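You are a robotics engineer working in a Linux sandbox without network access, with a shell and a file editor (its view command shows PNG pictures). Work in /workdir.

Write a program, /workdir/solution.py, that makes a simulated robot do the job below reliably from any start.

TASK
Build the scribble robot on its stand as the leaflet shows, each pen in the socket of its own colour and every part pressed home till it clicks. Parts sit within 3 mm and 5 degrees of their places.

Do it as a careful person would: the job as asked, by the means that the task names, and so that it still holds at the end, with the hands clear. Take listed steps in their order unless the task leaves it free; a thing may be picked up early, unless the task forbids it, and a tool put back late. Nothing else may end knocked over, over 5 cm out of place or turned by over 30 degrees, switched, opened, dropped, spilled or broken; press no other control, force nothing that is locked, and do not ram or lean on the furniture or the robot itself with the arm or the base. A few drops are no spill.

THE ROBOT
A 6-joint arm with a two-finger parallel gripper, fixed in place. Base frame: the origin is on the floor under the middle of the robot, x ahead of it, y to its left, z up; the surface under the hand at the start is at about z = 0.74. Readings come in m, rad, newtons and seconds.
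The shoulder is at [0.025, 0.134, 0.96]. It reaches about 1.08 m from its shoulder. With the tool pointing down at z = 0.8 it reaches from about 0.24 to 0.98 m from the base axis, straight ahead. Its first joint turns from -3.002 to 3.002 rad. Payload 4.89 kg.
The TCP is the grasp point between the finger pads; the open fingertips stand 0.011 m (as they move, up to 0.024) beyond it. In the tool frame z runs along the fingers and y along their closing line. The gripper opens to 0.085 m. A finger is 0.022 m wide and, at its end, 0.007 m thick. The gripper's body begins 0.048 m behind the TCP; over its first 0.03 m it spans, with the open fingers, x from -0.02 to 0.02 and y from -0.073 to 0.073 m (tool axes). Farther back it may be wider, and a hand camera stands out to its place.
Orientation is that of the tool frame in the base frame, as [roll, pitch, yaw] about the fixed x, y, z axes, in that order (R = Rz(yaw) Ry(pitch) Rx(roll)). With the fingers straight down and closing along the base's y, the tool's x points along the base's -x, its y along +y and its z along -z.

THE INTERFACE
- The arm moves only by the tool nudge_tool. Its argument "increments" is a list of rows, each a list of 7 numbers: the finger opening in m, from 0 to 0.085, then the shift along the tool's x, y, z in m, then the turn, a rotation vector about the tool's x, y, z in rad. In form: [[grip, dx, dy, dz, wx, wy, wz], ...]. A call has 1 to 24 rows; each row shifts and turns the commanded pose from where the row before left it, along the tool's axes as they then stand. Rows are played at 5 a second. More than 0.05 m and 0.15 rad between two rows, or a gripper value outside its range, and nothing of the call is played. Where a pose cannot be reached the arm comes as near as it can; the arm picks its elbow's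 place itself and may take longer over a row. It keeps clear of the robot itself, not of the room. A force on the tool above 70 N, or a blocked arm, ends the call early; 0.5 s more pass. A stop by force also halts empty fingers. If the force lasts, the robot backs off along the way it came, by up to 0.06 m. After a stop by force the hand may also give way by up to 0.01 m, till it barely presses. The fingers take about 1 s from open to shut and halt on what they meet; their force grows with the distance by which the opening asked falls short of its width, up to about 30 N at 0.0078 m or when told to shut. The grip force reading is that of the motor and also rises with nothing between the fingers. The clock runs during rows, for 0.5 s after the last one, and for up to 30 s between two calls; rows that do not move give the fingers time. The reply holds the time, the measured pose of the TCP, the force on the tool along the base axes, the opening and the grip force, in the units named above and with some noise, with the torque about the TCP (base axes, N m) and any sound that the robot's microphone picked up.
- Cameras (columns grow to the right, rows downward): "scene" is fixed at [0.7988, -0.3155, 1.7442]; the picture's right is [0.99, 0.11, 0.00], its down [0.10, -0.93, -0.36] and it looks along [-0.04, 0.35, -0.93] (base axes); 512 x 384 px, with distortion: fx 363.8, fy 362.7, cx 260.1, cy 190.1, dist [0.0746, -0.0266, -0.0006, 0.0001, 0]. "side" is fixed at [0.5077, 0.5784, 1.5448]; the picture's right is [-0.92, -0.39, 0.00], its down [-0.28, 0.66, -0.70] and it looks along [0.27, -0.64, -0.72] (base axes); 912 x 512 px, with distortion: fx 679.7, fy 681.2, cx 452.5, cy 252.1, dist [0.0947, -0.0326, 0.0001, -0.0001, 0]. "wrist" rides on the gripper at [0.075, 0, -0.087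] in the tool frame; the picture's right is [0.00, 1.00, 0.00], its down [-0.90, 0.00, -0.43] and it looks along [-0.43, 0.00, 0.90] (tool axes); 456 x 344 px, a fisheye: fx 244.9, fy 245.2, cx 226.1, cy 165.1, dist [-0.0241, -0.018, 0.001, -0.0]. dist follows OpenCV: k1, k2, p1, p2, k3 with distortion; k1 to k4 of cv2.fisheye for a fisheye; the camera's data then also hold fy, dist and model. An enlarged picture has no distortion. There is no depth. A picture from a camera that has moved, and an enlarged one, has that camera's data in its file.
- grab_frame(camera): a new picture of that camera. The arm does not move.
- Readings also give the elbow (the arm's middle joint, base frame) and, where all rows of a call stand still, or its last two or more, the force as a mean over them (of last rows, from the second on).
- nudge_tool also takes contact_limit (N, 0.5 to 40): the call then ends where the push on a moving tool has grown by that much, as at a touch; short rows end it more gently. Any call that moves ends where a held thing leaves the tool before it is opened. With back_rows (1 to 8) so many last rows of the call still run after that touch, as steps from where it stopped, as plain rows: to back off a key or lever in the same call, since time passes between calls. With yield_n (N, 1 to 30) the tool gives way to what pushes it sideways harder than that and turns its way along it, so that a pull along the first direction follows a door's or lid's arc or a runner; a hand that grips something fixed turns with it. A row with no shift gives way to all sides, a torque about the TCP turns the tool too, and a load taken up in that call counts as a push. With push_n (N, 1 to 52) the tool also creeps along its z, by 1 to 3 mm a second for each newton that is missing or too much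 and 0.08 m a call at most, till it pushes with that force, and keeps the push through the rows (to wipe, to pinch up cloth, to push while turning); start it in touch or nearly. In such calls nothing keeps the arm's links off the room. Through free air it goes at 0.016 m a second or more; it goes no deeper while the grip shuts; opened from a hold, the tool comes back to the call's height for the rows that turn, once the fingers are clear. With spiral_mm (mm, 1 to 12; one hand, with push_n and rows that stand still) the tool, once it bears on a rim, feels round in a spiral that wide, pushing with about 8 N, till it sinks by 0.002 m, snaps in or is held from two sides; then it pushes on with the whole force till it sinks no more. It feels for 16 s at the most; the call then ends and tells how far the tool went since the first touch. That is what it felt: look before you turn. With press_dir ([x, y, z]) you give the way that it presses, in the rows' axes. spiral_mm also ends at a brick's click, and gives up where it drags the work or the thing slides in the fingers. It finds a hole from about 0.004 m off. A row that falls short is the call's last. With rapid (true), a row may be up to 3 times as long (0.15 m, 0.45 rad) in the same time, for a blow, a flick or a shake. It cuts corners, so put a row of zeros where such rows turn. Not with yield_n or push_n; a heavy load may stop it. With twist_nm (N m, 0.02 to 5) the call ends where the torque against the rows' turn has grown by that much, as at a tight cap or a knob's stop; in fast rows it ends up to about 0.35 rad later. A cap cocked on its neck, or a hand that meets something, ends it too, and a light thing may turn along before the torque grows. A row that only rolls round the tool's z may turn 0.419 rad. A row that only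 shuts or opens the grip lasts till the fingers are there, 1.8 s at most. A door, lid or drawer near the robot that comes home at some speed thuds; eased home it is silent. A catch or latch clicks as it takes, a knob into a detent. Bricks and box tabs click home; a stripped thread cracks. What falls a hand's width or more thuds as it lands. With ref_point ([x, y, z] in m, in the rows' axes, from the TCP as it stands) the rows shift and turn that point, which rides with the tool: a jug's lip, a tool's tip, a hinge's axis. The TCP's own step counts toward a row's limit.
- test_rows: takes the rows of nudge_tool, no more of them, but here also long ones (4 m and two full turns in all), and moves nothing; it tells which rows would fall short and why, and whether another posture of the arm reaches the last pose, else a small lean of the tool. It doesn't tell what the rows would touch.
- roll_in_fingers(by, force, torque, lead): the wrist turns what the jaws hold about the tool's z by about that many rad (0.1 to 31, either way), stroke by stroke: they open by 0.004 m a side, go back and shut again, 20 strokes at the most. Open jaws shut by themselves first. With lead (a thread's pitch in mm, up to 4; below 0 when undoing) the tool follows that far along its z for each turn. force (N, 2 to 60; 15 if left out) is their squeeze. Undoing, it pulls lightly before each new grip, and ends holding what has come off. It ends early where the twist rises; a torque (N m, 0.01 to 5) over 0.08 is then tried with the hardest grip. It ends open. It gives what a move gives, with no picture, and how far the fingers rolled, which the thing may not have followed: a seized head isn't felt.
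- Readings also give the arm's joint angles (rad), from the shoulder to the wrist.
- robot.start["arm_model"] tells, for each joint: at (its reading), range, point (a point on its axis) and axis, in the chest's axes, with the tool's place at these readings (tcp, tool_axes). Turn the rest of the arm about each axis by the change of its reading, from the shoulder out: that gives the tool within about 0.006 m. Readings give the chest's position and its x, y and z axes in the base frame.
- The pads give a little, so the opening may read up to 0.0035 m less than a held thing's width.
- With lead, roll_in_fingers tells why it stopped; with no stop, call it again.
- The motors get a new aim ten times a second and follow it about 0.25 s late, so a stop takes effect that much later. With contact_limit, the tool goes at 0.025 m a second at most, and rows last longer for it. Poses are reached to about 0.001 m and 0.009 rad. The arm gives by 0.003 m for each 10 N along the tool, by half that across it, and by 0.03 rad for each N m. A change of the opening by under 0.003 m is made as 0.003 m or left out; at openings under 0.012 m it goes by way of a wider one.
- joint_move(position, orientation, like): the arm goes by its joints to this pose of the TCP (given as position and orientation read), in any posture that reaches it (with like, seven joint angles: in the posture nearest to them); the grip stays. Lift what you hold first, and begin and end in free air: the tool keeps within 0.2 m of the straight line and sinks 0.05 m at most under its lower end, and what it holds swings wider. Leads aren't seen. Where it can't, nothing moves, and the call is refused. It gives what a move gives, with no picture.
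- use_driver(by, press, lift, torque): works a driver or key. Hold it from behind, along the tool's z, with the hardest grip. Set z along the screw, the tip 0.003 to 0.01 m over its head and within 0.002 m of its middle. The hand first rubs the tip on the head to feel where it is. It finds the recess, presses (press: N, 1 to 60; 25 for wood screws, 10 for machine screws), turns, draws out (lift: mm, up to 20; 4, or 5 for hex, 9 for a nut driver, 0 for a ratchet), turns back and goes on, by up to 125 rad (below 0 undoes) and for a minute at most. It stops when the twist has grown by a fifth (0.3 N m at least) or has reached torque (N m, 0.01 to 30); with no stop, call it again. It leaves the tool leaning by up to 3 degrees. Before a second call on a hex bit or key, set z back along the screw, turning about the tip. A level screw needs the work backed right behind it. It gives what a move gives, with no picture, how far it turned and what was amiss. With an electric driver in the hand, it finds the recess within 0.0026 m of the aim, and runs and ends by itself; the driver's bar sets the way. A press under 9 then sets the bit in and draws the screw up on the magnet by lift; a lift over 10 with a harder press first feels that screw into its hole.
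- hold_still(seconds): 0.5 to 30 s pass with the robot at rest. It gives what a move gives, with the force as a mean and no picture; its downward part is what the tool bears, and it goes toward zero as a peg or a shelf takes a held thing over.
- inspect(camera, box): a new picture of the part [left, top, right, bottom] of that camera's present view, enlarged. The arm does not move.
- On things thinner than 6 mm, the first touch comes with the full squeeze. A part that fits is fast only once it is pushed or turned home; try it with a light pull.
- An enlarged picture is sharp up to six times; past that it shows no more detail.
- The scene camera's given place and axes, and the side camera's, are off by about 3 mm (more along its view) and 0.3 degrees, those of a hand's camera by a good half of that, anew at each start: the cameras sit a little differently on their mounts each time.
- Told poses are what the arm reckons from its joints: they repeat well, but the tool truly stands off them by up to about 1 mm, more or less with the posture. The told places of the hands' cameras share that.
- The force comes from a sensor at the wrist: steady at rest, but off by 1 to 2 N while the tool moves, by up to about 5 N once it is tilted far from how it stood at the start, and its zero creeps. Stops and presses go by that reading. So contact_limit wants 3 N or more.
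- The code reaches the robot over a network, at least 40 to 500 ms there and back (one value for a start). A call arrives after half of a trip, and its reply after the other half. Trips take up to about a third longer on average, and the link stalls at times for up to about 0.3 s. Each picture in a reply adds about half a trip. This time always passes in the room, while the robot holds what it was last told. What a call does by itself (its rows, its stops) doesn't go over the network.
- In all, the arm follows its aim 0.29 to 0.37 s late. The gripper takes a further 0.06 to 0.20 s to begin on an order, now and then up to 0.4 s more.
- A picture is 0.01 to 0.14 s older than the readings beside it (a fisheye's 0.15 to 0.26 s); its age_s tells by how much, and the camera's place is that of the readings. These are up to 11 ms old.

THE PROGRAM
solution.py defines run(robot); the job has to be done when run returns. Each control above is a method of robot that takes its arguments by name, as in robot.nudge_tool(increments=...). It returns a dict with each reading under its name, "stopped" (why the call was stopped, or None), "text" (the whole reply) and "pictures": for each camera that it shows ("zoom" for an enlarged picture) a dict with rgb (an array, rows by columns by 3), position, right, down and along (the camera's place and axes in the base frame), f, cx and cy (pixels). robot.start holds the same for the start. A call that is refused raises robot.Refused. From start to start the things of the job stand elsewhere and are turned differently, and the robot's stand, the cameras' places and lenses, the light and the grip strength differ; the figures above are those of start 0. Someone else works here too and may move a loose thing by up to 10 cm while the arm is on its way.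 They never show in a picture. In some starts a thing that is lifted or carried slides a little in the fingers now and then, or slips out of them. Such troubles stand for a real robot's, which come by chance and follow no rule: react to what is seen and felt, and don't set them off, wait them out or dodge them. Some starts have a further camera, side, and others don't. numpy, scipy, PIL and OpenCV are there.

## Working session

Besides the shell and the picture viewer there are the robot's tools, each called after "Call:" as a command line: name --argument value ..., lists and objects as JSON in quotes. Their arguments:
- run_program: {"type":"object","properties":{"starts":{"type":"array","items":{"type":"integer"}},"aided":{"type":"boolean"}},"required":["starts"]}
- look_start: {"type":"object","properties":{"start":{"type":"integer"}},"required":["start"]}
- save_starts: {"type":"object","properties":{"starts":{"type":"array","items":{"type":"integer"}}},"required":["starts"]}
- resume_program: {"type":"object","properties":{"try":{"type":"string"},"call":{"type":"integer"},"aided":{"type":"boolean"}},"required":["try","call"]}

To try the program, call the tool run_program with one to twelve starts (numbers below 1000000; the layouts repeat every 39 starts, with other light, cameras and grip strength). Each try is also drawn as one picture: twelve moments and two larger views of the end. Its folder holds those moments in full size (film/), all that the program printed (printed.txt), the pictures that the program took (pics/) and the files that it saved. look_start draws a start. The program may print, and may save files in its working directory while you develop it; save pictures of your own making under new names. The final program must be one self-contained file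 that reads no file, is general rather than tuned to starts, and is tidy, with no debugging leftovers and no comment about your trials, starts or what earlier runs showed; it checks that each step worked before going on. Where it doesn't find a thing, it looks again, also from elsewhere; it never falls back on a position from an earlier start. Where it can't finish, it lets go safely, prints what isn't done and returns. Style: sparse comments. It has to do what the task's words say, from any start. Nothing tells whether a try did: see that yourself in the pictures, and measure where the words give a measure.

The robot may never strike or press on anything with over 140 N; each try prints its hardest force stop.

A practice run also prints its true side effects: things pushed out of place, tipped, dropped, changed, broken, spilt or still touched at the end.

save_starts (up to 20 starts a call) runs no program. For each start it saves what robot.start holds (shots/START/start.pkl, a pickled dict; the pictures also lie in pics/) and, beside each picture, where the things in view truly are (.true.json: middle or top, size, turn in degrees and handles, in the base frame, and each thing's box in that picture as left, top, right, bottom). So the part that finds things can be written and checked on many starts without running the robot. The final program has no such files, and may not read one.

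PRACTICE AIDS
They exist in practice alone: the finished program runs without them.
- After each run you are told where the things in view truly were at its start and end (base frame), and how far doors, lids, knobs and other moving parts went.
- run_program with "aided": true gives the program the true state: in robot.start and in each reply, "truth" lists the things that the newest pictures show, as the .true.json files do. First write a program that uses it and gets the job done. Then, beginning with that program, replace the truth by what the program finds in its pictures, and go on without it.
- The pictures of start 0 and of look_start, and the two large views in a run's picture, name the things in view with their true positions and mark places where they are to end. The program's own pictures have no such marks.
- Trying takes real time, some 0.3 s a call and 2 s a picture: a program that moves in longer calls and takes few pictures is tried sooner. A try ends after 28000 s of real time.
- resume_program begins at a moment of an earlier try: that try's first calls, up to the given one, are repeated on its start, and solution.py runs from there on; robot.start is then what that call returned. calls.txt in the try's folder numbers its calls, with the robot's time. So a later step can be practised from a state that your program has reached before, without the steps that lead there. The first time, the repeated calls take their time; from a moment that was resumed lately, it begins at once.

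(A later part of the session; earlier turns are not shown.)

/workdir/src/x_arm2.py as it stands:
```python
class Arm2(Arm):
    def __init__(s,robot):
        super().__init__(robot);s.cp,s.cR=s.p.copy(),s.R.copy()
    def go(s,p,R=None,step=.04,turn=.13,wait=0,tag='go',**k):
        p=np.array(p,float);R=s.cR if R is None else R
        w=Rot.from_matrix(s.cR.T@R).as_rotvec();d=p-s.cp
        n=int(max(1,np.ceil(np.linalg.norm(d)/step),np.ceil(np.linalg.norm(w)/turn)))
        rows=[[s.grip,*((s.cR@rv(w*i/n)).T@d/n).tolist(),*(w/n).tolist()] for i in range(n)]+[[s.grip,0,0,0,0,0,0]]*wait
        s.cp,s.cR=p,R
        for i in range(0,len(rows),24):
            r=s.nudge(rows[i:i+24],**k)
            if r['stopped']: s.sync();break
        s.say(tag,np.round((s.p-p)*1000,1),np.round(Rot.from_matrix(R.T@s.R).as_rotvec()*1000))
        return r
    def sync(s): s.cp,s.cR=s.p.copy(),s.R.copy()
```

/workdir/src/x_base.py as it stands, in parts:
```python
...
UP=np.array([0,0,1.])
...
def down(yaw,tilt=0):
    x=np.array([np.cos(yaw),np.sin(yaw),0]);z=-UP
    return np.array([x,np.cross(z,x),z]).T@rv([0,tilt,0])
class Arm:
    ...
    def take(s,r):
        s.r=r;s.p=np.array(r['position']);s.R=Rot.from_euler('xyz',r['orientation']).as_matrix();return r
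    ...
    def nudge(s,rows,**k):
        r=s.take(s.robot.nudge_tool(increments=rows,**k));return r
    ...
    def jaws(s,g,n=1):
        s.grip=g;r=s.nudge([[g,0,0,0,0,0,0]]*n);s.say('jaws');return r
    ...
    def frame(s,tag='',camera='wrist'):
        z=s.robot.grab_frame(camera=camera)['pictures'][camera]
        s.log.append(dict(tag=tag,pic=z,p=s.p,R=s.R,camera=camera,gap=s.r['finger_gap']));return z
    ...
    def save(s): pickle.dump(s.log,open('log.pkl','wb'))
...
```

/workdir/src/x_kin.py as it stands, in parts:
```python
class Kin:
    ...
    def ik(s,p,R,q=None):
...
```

```bash
cd /workdir && cat src/x_fit.py src/e5.py; cat fitdeck.py fitparts.py show.py mont.py
```

```text
def disc(r,n=32):
    a=(np.arange(n)+.5)*2*np.pi/n
    return r*np.stack([np.cos(a),np.sin(a)],1)
def rect(a,b):
    return np.array([[a,b],[-a,b],[-a,-b],[a,-b]])/2
def flatted(r,half,n=10):
    a=np.linspace(-1,1,n)*np.arcsin(half/r);arc=r*np.stack([np.cos(a),np.sin(a)],1)
    return np.vstack([arc,-arc])
class Solid:
    """A convex body lofted through outlines at rising heights (given in mm)."""
    def __init__(s,rings,at=(0,0),marks=(),tag=''):
        V=np.array([np.c_[o+at,np.full(len(o),z)] for z,o in rings])/1000
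        nxt=np.roll(V,-1,1)
        side=np.cross(nxt[:-1]-V[:-1],V[1:]-V[:-1]);side/=np.linalg.norm(side,axis=2,keepdims=True)
        cap=np.broadcast_to(UP,V[:1].shape)
        faces=np.concatenate([-cap,side,cap])
        f=lambda x:x.reshape(-1,3)
        a,b,n1,n2=[f(V),f(V[:-1])],[f(nxt),f(V[1:])],[f(faces[:-1]),f(side)],[f(faces[1:]),f(np.roll(side,1,1))]
        for o in marks:
            M=np.c_[o+at,np.full(len(o),rings[-1][0])]/1000
            a.append(M);b.append(np.roll(M,-1,0));n1.append(np.tile(UP,(len(M),1)));n2.append(np.tile(UP,(len(M),1)))
        s.a,s.b,s.n1,s.n2=map(np.vstack,(a,b,n1,n2))
        s.sharp=(s.n1*s.n2).sum(1)<.85;s.sharp[len(s.a)-sum(map(len,marks)):]=True
        s.normals=np.vstack([f(side),UP,-UP]);s.offsets=np.r_[(f(side)*f(V[:-1])).sum(1),V[-1,0,2],-V[0,0,2]]
        s.V=V;s.tag=tag
    def hides(s,P,eye,margin=-5e-5):
        start=P@s.normals.T-s.offsets-margin;end=eye@s.normals.T-s.offsets-margin
        with np.errstate(divide='ignore',invalid='ignore'):
            t=start/(start-end)
        enter=np.where(start>0,np.where(end>0,2,t),0).max(1);leave=np.where((start<=0)&(end>0),t,1).min(1)
        return enter<leave
def visible(solids,eye,gap):
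    out=[]
    for i,s in enumerate(solids):
        f1,f2=((eye-s.a)*s.n1).sum(1)>0,((eye-s.a)*s.n2).sum(1)>0
        e=np.flatnonzero((f1!=f2)|(s.sharp&f1))
        n=np.maximum(1,np.round(np.linalg.norm(s.b-s.a,axis=1)[e]/gap)).astype(int)
        t=np.concatenate([(np.arange(k)+.5)/k for k in n]);e=np.repeat(e,n)
        P=s.a[e]+t[:,None]*(s.b-s.a)[e]
        ok=np.ones(len(P),bool)
        for o in solids:
            if o is not s: ok&=~o.hides(P,eye)
        out.append((e[ok],t[ok]))
    return out
def points(solids,vis):
    P=np.vstack([s.a[e]+t[:,None]*(s.b-s.a)[e] for s,(e,t) in zip(solids,vis)])
    T=np.vstack([(s.b-s.a)[e] for s,(e,t) in zip(solids,vis)])
    return P,T/np.linalg.norm(T,axis=1,keepdims=True)
def sample(img,xy):
    return cv2.remap(img,xy[...,0].astype('f4'),xy[...,1].astype('f4'),cv2.INTER_LINEAR,borderMode=cv2.BORDER_REPLICATE)
def search(img,q,n,reach):
    d=np.arange(-reach-1.5,reach+1.51,.5);t=n[:,::-1]*[1,-1]
    prof=sum(sample(img,q[:,None]+d[None,:,None]*n[:,None]+k*t[:,None]) for k in (-1,0,1))/3
    g=np.linalg.norm(prof[:,2:]-prof[:,:-2],axis=2);d=d[1:-1]
    l,m,r=g[:,:-2],g[:,1:-1],g[:,2:];d=d[1:-1]
    sc=np.where((m>=l)&(m>r)&(m>3),np.sqrt(m),0)*np.exp(-.5*(d/(.6*reach))**2)
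    k=sc.argmax(1);i=np.arange(len(q));l,m,r=l[i,k],m[i,k],r[i,k]
    H,W=img.shape[:2]
    ok=(sc[i,k]>0)&(q>3).all(1)&(q<[W-4,H-4]).all(1)
    return d[k]+.25*(l-r)/np.minimum(l-2*m+r,-1e-6),np.where(ok,np.minimum(m/12,1),0)
def remount(pic,m):
    c=dict(pic);A=axes(pic);B=A@rv(m[3:6])
    c.update(position=pic['position']+A@m[:3],right=B[:,0],down=B[:,1],along=B[:,2]);return c
def fit(pics,build,x,prior,reaches=(8,6,4,3,2,2,1.5),gap=.001,verbose=False):
    x=np.array(x,float);x0=x.copy();prior=np.array(prior,float)
    imgs=[cv2.GaussianBlur(p['rgb'].astype('f4'),(0,0),.7) for p in pics]
    for reach in reaches:
        solids,Rs,ts,cams=build(x);obs=[]
        for img,c,R,t in zip(imgs,cams,Rs,ts):
            vis=visible(solids,R.T@(c['position']-t),gap);P,T=points(solids,vis)
            q=project(c,P@R.T+t);n=project(c,(P+1e-4*T)@R.T+t)-q;n=n[:,::-1]*[1,-1];n/=np.linalg.norm(n,axis=1,keepdims=True)+1e-12
            d,w=search(img,q,n,reach);obs.append((vis,q+d[:,None]*n,n,w))
        def res(x):
            solids,Rs,ts,cams=build(x)
            return np.concatenate([((project(c,points(solids,v)[0]@R.T+t)-q)*n).sum(1) for (v,q,n,w),c,R,t in zip(obs,cams,Rs,ts)])
        r=res(x);J=np.stack([(res(x+np.eye(len(x))[i]*prior[i]*1e-3)-r)*1e3 for i in range(len(x))],1)
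        w0=np.concatenate([o[3] for o in obs]);s=np.zeros(len(x))
        for _ in range(8):
            e=r+J@s;w=w0/(1+(e/(.25*reach))**2)**2
            s=-np.linalg.solve(J.T@(J*w[:,None])+np.eye(len(x)),J.T@(w*r)+(x-x0)/prior)
        x=x+s*prior
        if verbose: print(reach,np.sqrt((w*e*e).sum()/w.sum()),(w>.3).mean())
    return x,obs,e,w
def overlay(pic,c,solids,R,t,k=2):
    im=cv2.resize(pic['rgb'][...,::-1],None,fx=k,fy=k,interpolation=cv2.INTER_CUBIC)
    P,T=points(solids,visible(solids,R.T@(c['position']-t),6*np.linalg.norm(c['position']-t)/c['f']/k))
    for q in (project(c,P@R.T+t)+.5)*k-.5: cv2.circle(im,tuple(np.round(q*16).astype(int).tolist()),10,(255,0,255),-1,cv2.LINE_AA,4)
    return im
def run(robot):
    a=Arm2(robot);K=Kin(robot.start)
    a.say=lambda *x:None
    T0=robot.start['truth']
    c=np.mean([x['centre'] for x in T0[:10]],0)
    uv0=np.array([(-245,25),(-245,-95),(-245,85),(-245,-35),(160,-90),(239.6,-90),(165,0),(240,5),(-165,-70),(-165,0)]).mean(0)
    o=c-(uv0[0]*U+uv0[1]*V)/1000;o[2]=0
    B=lambda u,v,z:o+(u*U+v*V+z*UP)/1000
    home=[x['centre'] for x in T0]
    def note(tag,i):
        r=a.r;t=r['truth'];x=t[i] if len(t)>=10 else None
        ex=[l[:150] for l in r['text'].split('\n') if l.split(':')[0] not in ('time_s','position','orientation','contact_force','moment','finger_gap','finger_force','joint angles','elbow','chest position','chest axes',"joints allow a turn about the tool's z of",'mean force')]
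        print(tag,'t',r['time_s'],'rel',x and np.round(a.R.T@(x['centre']-a.p)*1000),x and (x['centre'],x['yaw'],x['tilt']),'z %.1f'%(a.p[2]*1000),r['contact_force'],r['finger_gap'],r['finger_force'],ex)
    a.go([*a.p[:2],1.03],down(np.pi*1.4));a.go(B(0,0,1000),down(YAW))
    jobs=[(4,0,15.5,(0,0),824,13),(5,-9.3,11.5,(0,0),841.5,7),(7,0,13,(0,-52),825,10),(8,0,11.5,(54,0),824,9),(9,0,11.5,(-54,0),824,9),(6,0,26,(0,50),824,20),
          (3,0,82,(-42,42),766,70),(2,0,82,(42,42),766,70),(1,0,82,(42,-42),766,70),(0,0,82,(-42,-42),766,70)]
    for i,du,tip,to,z0,depth in jobs:
        nm=T0[i]['name'];print('=====',nm)
        g=np.array(a.r['truth'][i]['centre'])+du*U/1000;g[2]=.765+tip/1000
        for tilt in np.arange(0,.7,.07):
            R=down(YAW,tilt);off=-R[:,2]*.0235+UP*.011*np.sin(tilt)*.7
            if all(K.ik(g+off+UP*h,R) is not None for h in (0,.06)): break
        print('tilt',tilt)
        a.grip=.034;p=g+off
        hi=.99 if 'pen' in nm else .90
        q=np.array([*p[:2],hi]) if tilt==0 else p+UP*.06-R[:,2]*.03
        a.go(q,R);note('over',i);a.go(p+UP*.03,R);a.go(p,R,contact_limit=6);note('down',i)
        if np.abs(np.array(a.r['truth'][i]['centre'])-home[i]).max()>.002: print('MOVED',home[i],a.r['truth'][i])
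        a.jaws(0,2);note('shut',i)
        a.go(a.cp+UP*.02,R,step=.005);note('lift',i)
        if a.r['finger_gap']>.005: a.go(q,R);note('up',i)
        z=(z0+tip)/1000+off[2];P=B(*to,0)+off;P[2]=z
        if a.r['finger_gap']>.005: a.go([*P[:2],max(a.cp[2],z+depth/1000+.02)],R);note('carry',i)
        if a.r['finger_gap']>.005: a.go(P+UP*(depth+5)/1000,R,wait=1);note('hover',i)
        if a.r['finger_gap']<.005:
            print('DROPPED');a.take(robot.hold_still(seconds=2));note('after',i);print(a.r['truth'][i]);a.frame(nm);a.frame(nm,'scene');a.sync();a.go(a.cp+UP*.02);continue
        a.zoom(a.p+a.R[:,2]*(.04 if 'pen' in nm else .015),.05 if 'pen' in nm else .03,nm)
        a.go(P,R,contact_limit=5);note('touch %.1f'%((a.p[2]-z)*1000),i)
        d=(a.R.T@-UP).tolist()
        a.nudge([[0,0,0,0,0,0,0]]*8,push_n=28,press_dir=d,spiral_mm=3);a.sync();note('press %.1f'%((a.p[2]-z)*1000),i)
        a.nudge([[0,0,0,0,0,0,0]]*1);note('zero',i)
        a.jaws(.03,2);note('open',i);a.sync();a.go(a.cp+UP*.04);note('left',i);a.go([*a.cp[:2],max(.93,a.cp[2])],R)
    print('moved',[(x['name'],x['centre'],h) for x,h in zip(a.r['truth'][10:],home[10:])])
    a.save()
exec(open('src/x_base.py').read());exec(open('src/x_fit.py').read())
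from mont import mont
L=pickle.load(open('runs/005_start24/log.pkl','rb'))
L=[l for l in L if l['tag'] in('deck','sock') and 'dist' not in l['pic']]
G=dict(R=75,th=6,pr=43.5,pR=9.8,pi=7.2,ph=12,lu=52,lR=6.5,li=3.9,lh=9,sv=-52,su=6.5,sR=6.5,si=3.3,sh=9,ma=24.6,mb=19.6,mw=1.2,mh=14,bv=50,ba=31,bb=22,bw=1.2,bh=24)
def deck(g):
    S=[Solid([(-g['th'],disc(g['R'],64)),(0,disc(g['R'],64))])]
    def tube(R,ri,h,at): return Solid([(0,disc(R)),(h,disc(R))],at,[disc(ri)])
    def box(a,b,w,h,at): return Solid([(0,rect(a,b)),(h,rect(a,b))],at,[rect(a-2*w,b-2*w)])
    for a in (1,-1):
        for b in (1,-1): S.append(tube(g['pR'],g['pi'],g['ph'],(a*g['pr'],b*g['pv'])))
        S.append(tube(g['lR'],g['li'],g['lh'],(a*g['lu'],0)))
        S.append(tube(g['sR'],g['si'],g['sh'],(a*g['su'],g['sv'])))
    S.append(box(g['ma'],g['mb'],g['mw'],g['mh'],(0,0)));S.append(box(g['ba'],g['bb'],g['bw'],g['bh'],(0,g['bv'])))
    return S
G.update({'R': 75, 'th': 10, 'pr': 42., 'pR': 10.5, 'pi': 7.3, 'ph': 11.5, 'lu': 54, 'lR': 7., 'li': 4.2, 'lh': 11.5, 'sv': -52, 'su': 7, 'sR': 6.96, 'si': 3.46, 'sh': 11.33, 'ma': 25.83, 'mb': 20.84, 'mw': 1.24, 'mh': 13.36, 'bv': 50.05, 'ba': 32.27, 'bb': 23.3, 'bw': 1.29, 'bh': 20.42, 'pv': 42.06})
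def mk(L,G,free):
    def build(x):
        g=dict(G);g.update(zip(free,x[12:]))
        R=rv([x[9],x[10],0])@rv([0,0,x[11]]);n=len(L)
        return deck(g),[R]*n,[x[6:9]]*n,[remount(l['pic'],x[:6]) for l in L]
    return build
x=np.r_[np.zeros(6),.6797,.0073,.824,0,0,YAW];pr=np.r_[[.003]*3,[.005]*3,[.003]*3,.002,.002,.02]
D=[l for l in L if l['tag']=='deck'];free=list(G)
x=np.r_[x,[G[k] for k in free]];pr=np.r_[pr,np.full(len(free),2)]
x,*_=fit([l['pic'] for l in D],mk(D,G,free),x,pr,(4,3,2,2,1.5),gap=.002,verbose=True)
print(x[:12]*1000,{k:round(v,2) for k,v in zip(free,x[12:].tolist())})
x,*_=fit([l['pic'] for l in L],mk(L,G,free),x,pr,(8,6,4,4),gap=.002,verbose=True)
print(x[:12]*1000,{k:round(v,2) for k,v in zip(free,x[12:].tolist())})
S,Rs,ts,cs=mk(L,G,free)(x)
cv2.imwrite('v/a.png',mont([overlay(L[i]['pic'],cs[i],S,Rs[i],ts[i]) for i in (0,7,16,17)],2))

pickle.dump(x,open('deckfit.pkl','wb'))
exec(open('src/x_base.py').read());exec(open('src/x_fit.py').read())
from mont import mont
LL=pickle.load(open('runs/005_start24/log.pkl','rb'))
xd=pickle.load(open('deckfit.pkl','rb'))
def cyl(r,z0,z1,c=0,at=(0,0),**k):
    return Solid([(z0,disc(r)),(z1-c,disc(r))]+([(z1,disc(r-c))] if c else []),at,**k)
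def box(a,b,z0,z1,c=0,at=(0,0),**k):
    return Solid([(z0,rect(a,b)),(z1-c,rect(a,b))]+([(z1,rect(a-2*c,b-2*c))] if c else []),at,**k)
M={
'motor':((.16,-.09),dict(r=10,h=7.5,top=25,c=.8,br=3,bt=26.5,st=34,hx=6.2),lambda g:[Solid([(0,flatted(g['r'],g['h'])),(g['top']-g['c'],flatted(g['r'],g['h'])),(g['top'],flatted(g['r']-g['c'],g['h']-g['c']))],marks=[disc(1.1,12)+(g['hx'],0),disc(1.1,12)-(g['hx'],0)]),cyl(g['br'],g['top'],g['bt']),cyl(1,g['bt'],g['st'])]),
'weight':((.231,-.09),dict(r=6,t=22,c=.8,x=18,R=6.5,T=20,C=.5,b0=4.6,b1=16,w=12,bt=19.5,z0=10,z1=11,z2=11),lambda g:[cyl(g['r'],g['z0'],g['t'],g['c']),cyl(g['R'],g['z1'],g['T'],g['C'],(g['x'],0)),box(g['b1']-g['b0'],g['w'],g['z2'],g['bt'],0,((g['b0']+g['b1'])/2,0))]),
'switch':((.24,.005),dict(a=26,b=16,z0=11,t=24,c=.8,r=4.5,T=28,C=.7),lambda g:[box(g['a'],g['b'],g['z0'],g['t'],g['c']),cyl(g['r'],g['t'],g['T'],g['C'])]),
'battery':((.165,0),dict(a=26.5,b=17.5,t=48,c=1),lambda g:[box(g['a'],g['b'],8,g['t'],g['c'])]),
'lamp':((-.165,-.07),dict(R=7,z0=10,z1=21,c=.5,r=6.2,z2=27,r3=5,z3=31,r4=2.5,t=34),lambda g:[cyl(g['R'],g['z0'],g['z1'],g['c']),Solid([(g['z1'],disc(g['r'])),(g['z2'],disc(g['r'])),(g['z3'],disc(g['r3'])),(g['t'],disc(g['r4']))])]),
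'pen':((-.245,-.095),dict(R=8,z0=66,t=108,c=.7,r=5.8,HR=10.5,H=42,hr=6.5),lambda g:[cyl(g['R'],g['z0'],g['t'],g['c']),cyl(g['r'],g['H'],g['z0']),cyl(g['HR'],0,g['H'],marks=[disc(g['hr'])])]),
}
ims=[]
for nm,(uv,G,f) in M.items():
    L=[l for l in LL if l['tag']==nm];cams=[remount(l['pic'],xd[:6]) for l in L];free=list(G)
    def build(x):
        R=rv([x[3],x[4],0])@rv([0,0,x[5]]);return f(dict(zip(free,x[6:]))),[R]*3,[x[:3]]*3,cams
    p=xd[6:9]+uv[0]*U+uv[1]*V;p[2]=.765
    x=np.r_[p,0,0,YAW,list(G.values())];pr=np.r_[.002,.002,.00001,.005,.005,.02,np.full(len(G),1.5)]
    x,o,e,w=fit([l['pic'] for l in L],build,x,pr,(14,12,10,8,6,4,3,3),gap=.0005)
    print(nm,(x[:3]-xd[6:9])@U*1000,(x[:3]-xd[6:9])@V*1000,x[3:6],{k:round(v,2) for k,v in zip(free,x[6:].tolist())},np.sqrt((w*e*e).sum()/w.sum()))
    S,Rs,ts,cs=build(x);ims+=[overlay(l['pic'],c,S,Rs[0],ts[0],1)[60:400,60:400] for l,c in zip(L,cs)]
cv2.imwrite('v/a.png',mont(ims,6))
import pickle,sys,cv2,numpy as np
from mont import mont
run,out,cols,sc=sys.argv[1],sys.argv[2],int(sys.argv[3]),float(sys.argv[4])
L=pickle.load(open(run+'/log.pkl','rb'))
sel=sys.argv[5:]
idx=[i for i,l in enumerate(L) if l['tag'] in sel or str(i) in sel or not sel]
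ims=[cv2.resize(L[i]['pic']['rgb'][...,::-1],None,fx=sc,fy=sc,interpolation=cv2.INTER_CUBIC if sc>1 else cv2.INTER_AREA) for i in idx]
cv2.imwrite(out,mont(ims,cols,[f"{i} {L[i]['tag']}" for i in idx]))
import sys,cv2,numpy as np
def mont(ims,cols,labels=None):
    h=max(i.shape[0] for i in ims);w=max(i.shape[1] for i in ims)
    rows=(len(ims)+cols-1)//cols
    o=np.zeros((rows*h,cols*w,3),np.uint8)
    for k,i in enumerate(ims):
        y,x=k//cols*h,k%cols*w
        o[y:y+i.shape[0],x:x+i.shape[1]]=i
        if labels: cv2.putText(o,str(labels[k]),(x+4,y+16),0,0.55,(0,0,255),2)
    return o
if __name__=='__main__':
    out,cols,sc=sys.argv[1],int(sys.argv[2]),float(sys.argv[3])
    fs=sys.argv[4:]
    ims=[cv2.resize(cv2.imread(f),None,fx=sc,fy=sc,interpolation=cv2.INTER_AREA if sc<1 else cv2.INTER_CUBIC) for f in fs]
    cv2.imwrite(out,mont(ims,cols,[f.replace('pics/','').replace('shots/','')[-22:-4] for f in fs]))
```

```bash
cd /workdir && python3 show.py runs/009_start28 v/a.png 4 0.8; ls runs/009_start28 runs/009_start28/film; python3 - <<'E'
import pickle
s=pickle.load(open('shots/0/start.pkl','rb'))
print(s.keys()); print(s['text']); print(s['arm_model'])
E
```

```text
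runs/009_start28:
calls.txt
film
film.png
log.pkl
pics
printed.txt
solution.py

runs/009_start28/film:
00_0s.png
01_18s.png
02_38s.png
03_63s.png
04_81s.png
05_100s.png
06_121s.png
07_150s.png
08_188s.png
09_238s.png
10_293s.png
11_334s.png
dict_keys(['stopped', 'text', 'time_s', 'position', 'orientation', 'contact_force', 'moment', 'finger_gap', 'finger_force', 'joint angles', 'elbow', 'chest position', 'chest axes', 'pictures', 'arm_model'])
time_s: 0.0
position: [0.5356, 0.2614, 1.0842]
orientation: [-3.141, 0.0, -3.141]
contact_force: [0.0, 0.0, 0.0]
moment: [0.0, 0.0, 0.0]
finger_gap: 0.0851
finger_force: 0.1
joint angles: [0.253, 0.089, 0.0, 1.627, 1.717, 1.571, 0.253]
elbow: [0.0951, 0.0159, 1.383]
chest position: [-0.0, 0.0002, 0.9599]
chest axes: [[1.0, 0.0, 0.0], [0.0, 1.0, 0.0], [0.0, 0.0, 1.0]]
{'at': [0.25325, 0.08954, 0.0, 1.62717, 1.71705, 1.57115, 0.25237], 'range': [[-2.96706, 2.96706], [-1.65806, 1.95477], [0.0, 0.0], [0.03491, 2.86234], [-1.15192, 4.76475], [-2.96706, 2.96706], [-3.05433, 3.05433]], 'point': [[0.06, 0.0, 0.0], [0.0254, 0.1336, 0.0], [0.0254, 0.1336, 0.0], [0.095, 0.0163, 0.4233], [0.4705, 0.1134, 0.3663], [0.4387, 0.2364, 0.3663], [0.5355, 0.2614, 0.2663]], 'axis': [[0.0, 0.0, 1.0], [-0.2505, 0.9681, 0.0], [0.0, 0.0, 0.0], [-0.2505, 0.9681, 0.0], [0.2505, -0.9681, 0.0], [-0.9681, -0.2505, -0.0004], [0.0005, -0.0002, -1.0]], 'slides': [False, False, False, False, False, False, False], 'tcp': [0.5356, 0.2614, 0.1243], 'tool_axes': [[-1.0, -0.0008, -0.0005], [-0.0008, 1.0, -0.0002], [0.0005, -0.0002, -1.0]]}
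```

View /workdir/v/a.png

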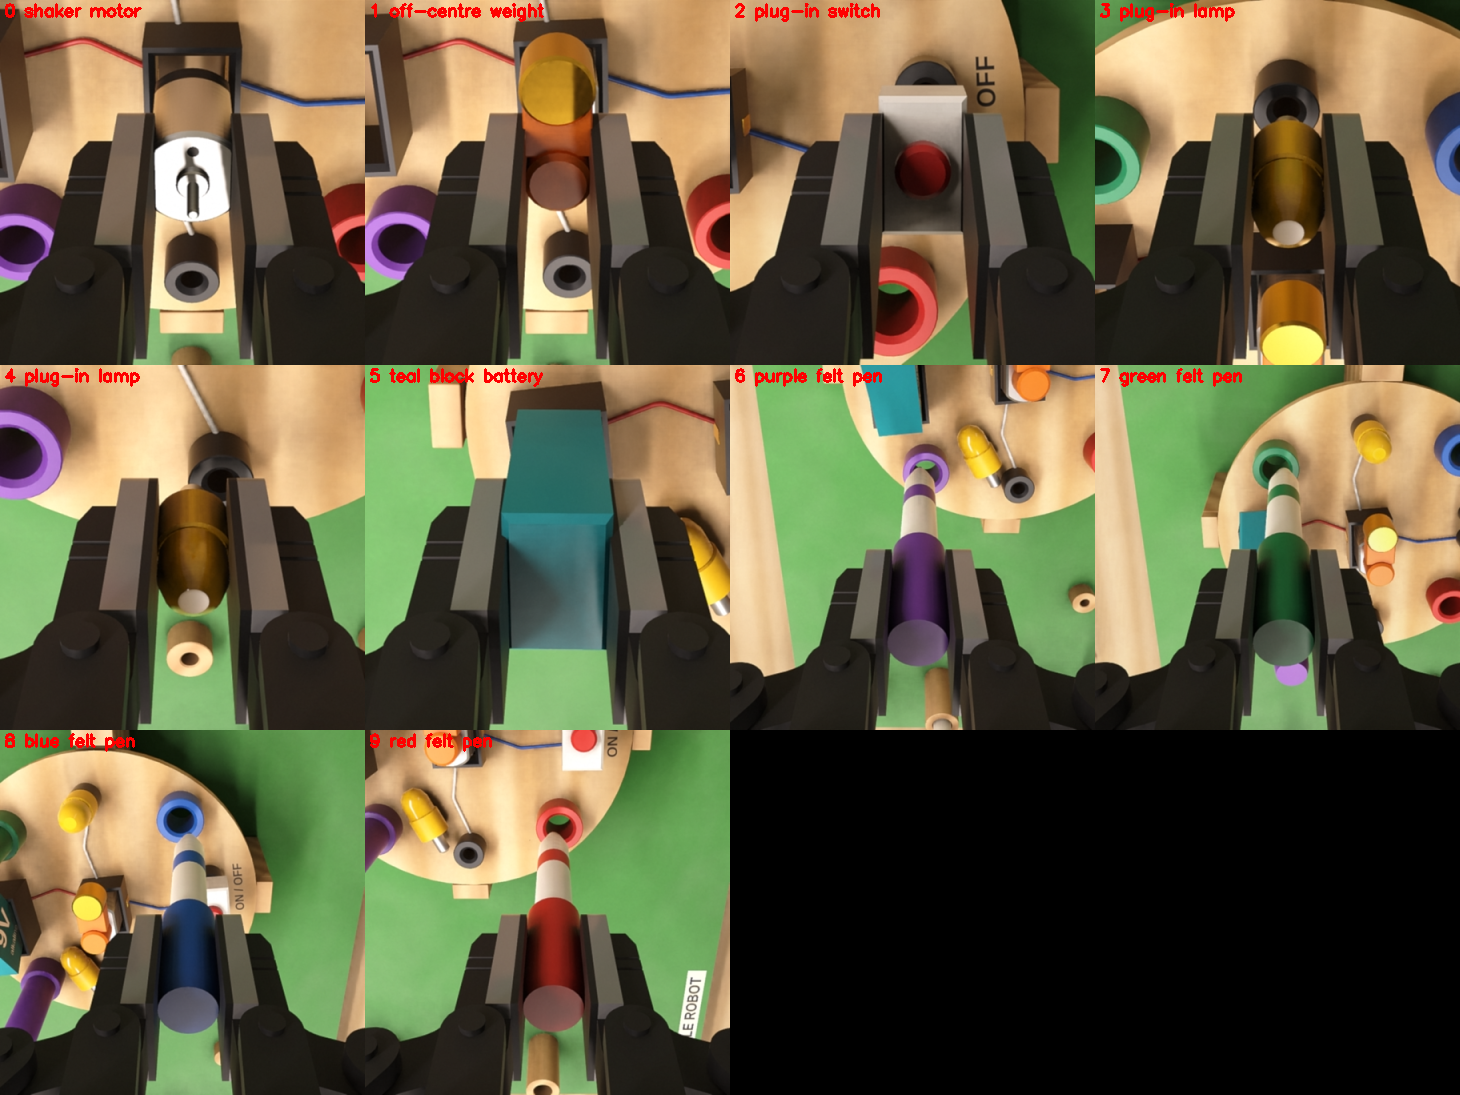

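View /workdir/start0/pics/000_side.png

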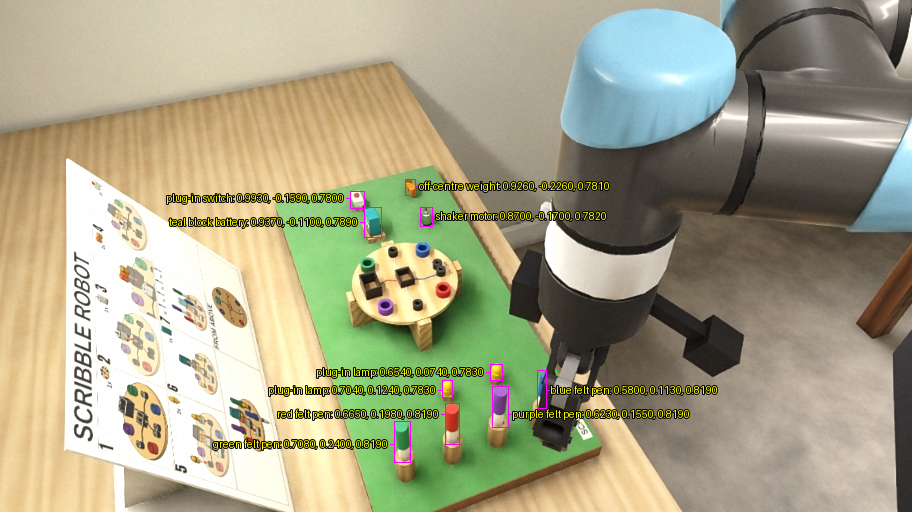

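```bash
cd /workdir && cat > src/e6.py <<'E'
def run(robot):
    a=Arm2(robot);K=Kin(robot.start)
    a.say=lambda *x:None
    T0=robot.start['truth']
    names=['red felt pen','blue felt pen','green felt pen','purple felt pen','shaker motor','off-centre weight','teal block battery','plug-in switch','plug-in lamp','plug-in lamp']
    if [x['name'] for x in T0[:10]]!=names: print('truth incomplete',[x['name'] for x in T0]);return
    c=np.mean([x['centre'] for x in T0[:10]],0)
    uv0=np.array([(-245,25),(-245,-95),(-245,85),(-245,-35),(160,-90),(239.6,-90),(165,0),(240,5),(-165,-70),(-165,0)]).mean(0)
    o=c-(uv0[0]*U+uv0[1]*V)/1000;o[2]=0
    B=lambda u,v,z:o+(u*U+v*V+z*UP)/1000
    D=lambda p:np.round(np.array([(p-o)@U,(p-o)@V,p[2]])*1000).astype(int).tolist()
    last=[np.array(x['centre']) for x in T0];state={}
    def note(tag,i,say=False):
        r=a.r;t=r['truth']
        ex=[l[:150] for l in r['text'].split('\n') if l.startswith('heard')]
        if len(t)<len(T0): return
        for j,x in enumerate(t[:len(T0)]):
            if j!=i and np.abs(x['centre']-last[j]).max()>.0025: print('  OTHER MOVED',x['name'],D(last[j]),D(np.array(x['centre'])),x['yaw'],x['tilt'],'t',r['time_s'],tag)
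            last[j]=np.array(x['centre'])
        x=t[i];rel=a.R.T@(x['centre']-a.p)*1000
        if tag=='shut': state['rel']=rel
        if tag in('lift','up','carry','hover') and np.abs(rel-state['rel']).max()>1.6:
            print('  SLID',names[i],tag,np.round(rel-state['rel'],1),x['yaw'],x['tilt'],r['finger_gap'],r['stopped'],ex,D(last[i]));state['rel']=rel
        if say: print('  ',tag,D(last[i]),x['yaw'],x['tilt'],r['contact_force'],ex)
    a.go([*a.p[:2],1.03],down(np.pi*1.4));note('s1',4);a.go(B(0,0,1000),down(YAW));note('s2',4)
    jobs=[(4,0,15.5,(0,0),824,13),(5,-9.3,11.5,(0,0),841.5,7),(7,0,13,(0,-52),825,10),(8,0,11.5,(54,0),824,9),(9,0,11.5,(-54,0),824,9),(6,0,26,(0,50),824,20),
          (3,0,82,(-42,42),766,70),(2,0,82,(42,42),766,70),(1,0,82,(42,-42),766,70),(0,0,82,(-42,-42),766,70)]
    for i,du,tip,to,z0,depth in jobs:
        nm=T0[i]['name'];print('=====',nm)
        c0=np.array(a.r['truth'][i]['centre'])
        g=c0+du*U/1000;g[2]=.765+tip/1000
        for tilt in np.arange(0,.7,.07):
            R=down(YAW,tilt);off=-R[:,2]*.0235+UP*.011*np.sin(tilt)*.7
            if all(K.ik(g+off+UP*h,R) is not None for h in (0,.06)): break
        a.grip=.034;p=g+off
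        hi=.99 if 'pen' in nm else .90
        q=np.array([*p[:2],hi]) if tilt==0 else p+UP*.06-R[:,2]*.03
        a.go(q,R);note('over',i);a.go(p+UP*.03,R);note('near',i)
        if np.abs(np.array(a.r['truth'][i]['centre'])-c0).max()>.002 or np.abs(c0-T0[i]['centre']).max()>.002:
            print('MOVED',D(np.array(T0[i]['centre'])),D(last[i]),a.r['truth'][i]);a.frame('moved');a.frame('moved','scene');continue
        a.go(p,R,contact_limit=6);note('down',i)
        a.jaws(0,2);note('shut',i)
        a.go(a.cp+UP*.02,R,step=.005);note('lift',i)
        if a.r['finger_gap']>.005 and not a.r['stopped']: a.go(q,R);note('up',i)
        z=(z0+tip)/1000+off[2];P=B(*to,0)+off;P[2]=z
        if a.r['finger_gap']>.005 and not a.r['stopped']: a.go([*P[:2],max(a.cp[2],z+depth/1000+.02)],R);note('carry',i)
        if a.r['finger_gap']>.005 and not a.r['stopped']: a.go(P+UP*(depth+7)/1000,R,wait=1);note('hover',i)
        if a.r['finger_gap']<.005 or a.r['stopped']:
            print('DROPPED',a.r['stopped'],D(a.p));a.take(robot.hold_still(seconds=2));note('after',i,1);a.frame('drop');a.frame('drop','scene');a.sync();a.go(a.cp+UP*.02);continue
        a.go(P,R,contact_limit=5);note('touch %.1f'%((a.p[2]-z)*1000),i,1)
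        d=(a.R.T@-UP).tolist()
        a.nudge([[0,0,0,0,0,0,0]]*10,push_n=28,press_dir=d);a.sync();note('press %.1f'%((a.p[2]-z)*1000),i,1)
        a.jaws(.03,2);note('open',i);a.sync();a.go(a.cp+UP*.04);note('left',i);a.go([*a.cp[:2],max(.93,a.cp[2])],R)
    a.save()
E
cat src/x_base.py src/x_arm2.py src/x_kin.py src/e6.py > solution.py
```

```text
(no output)
```

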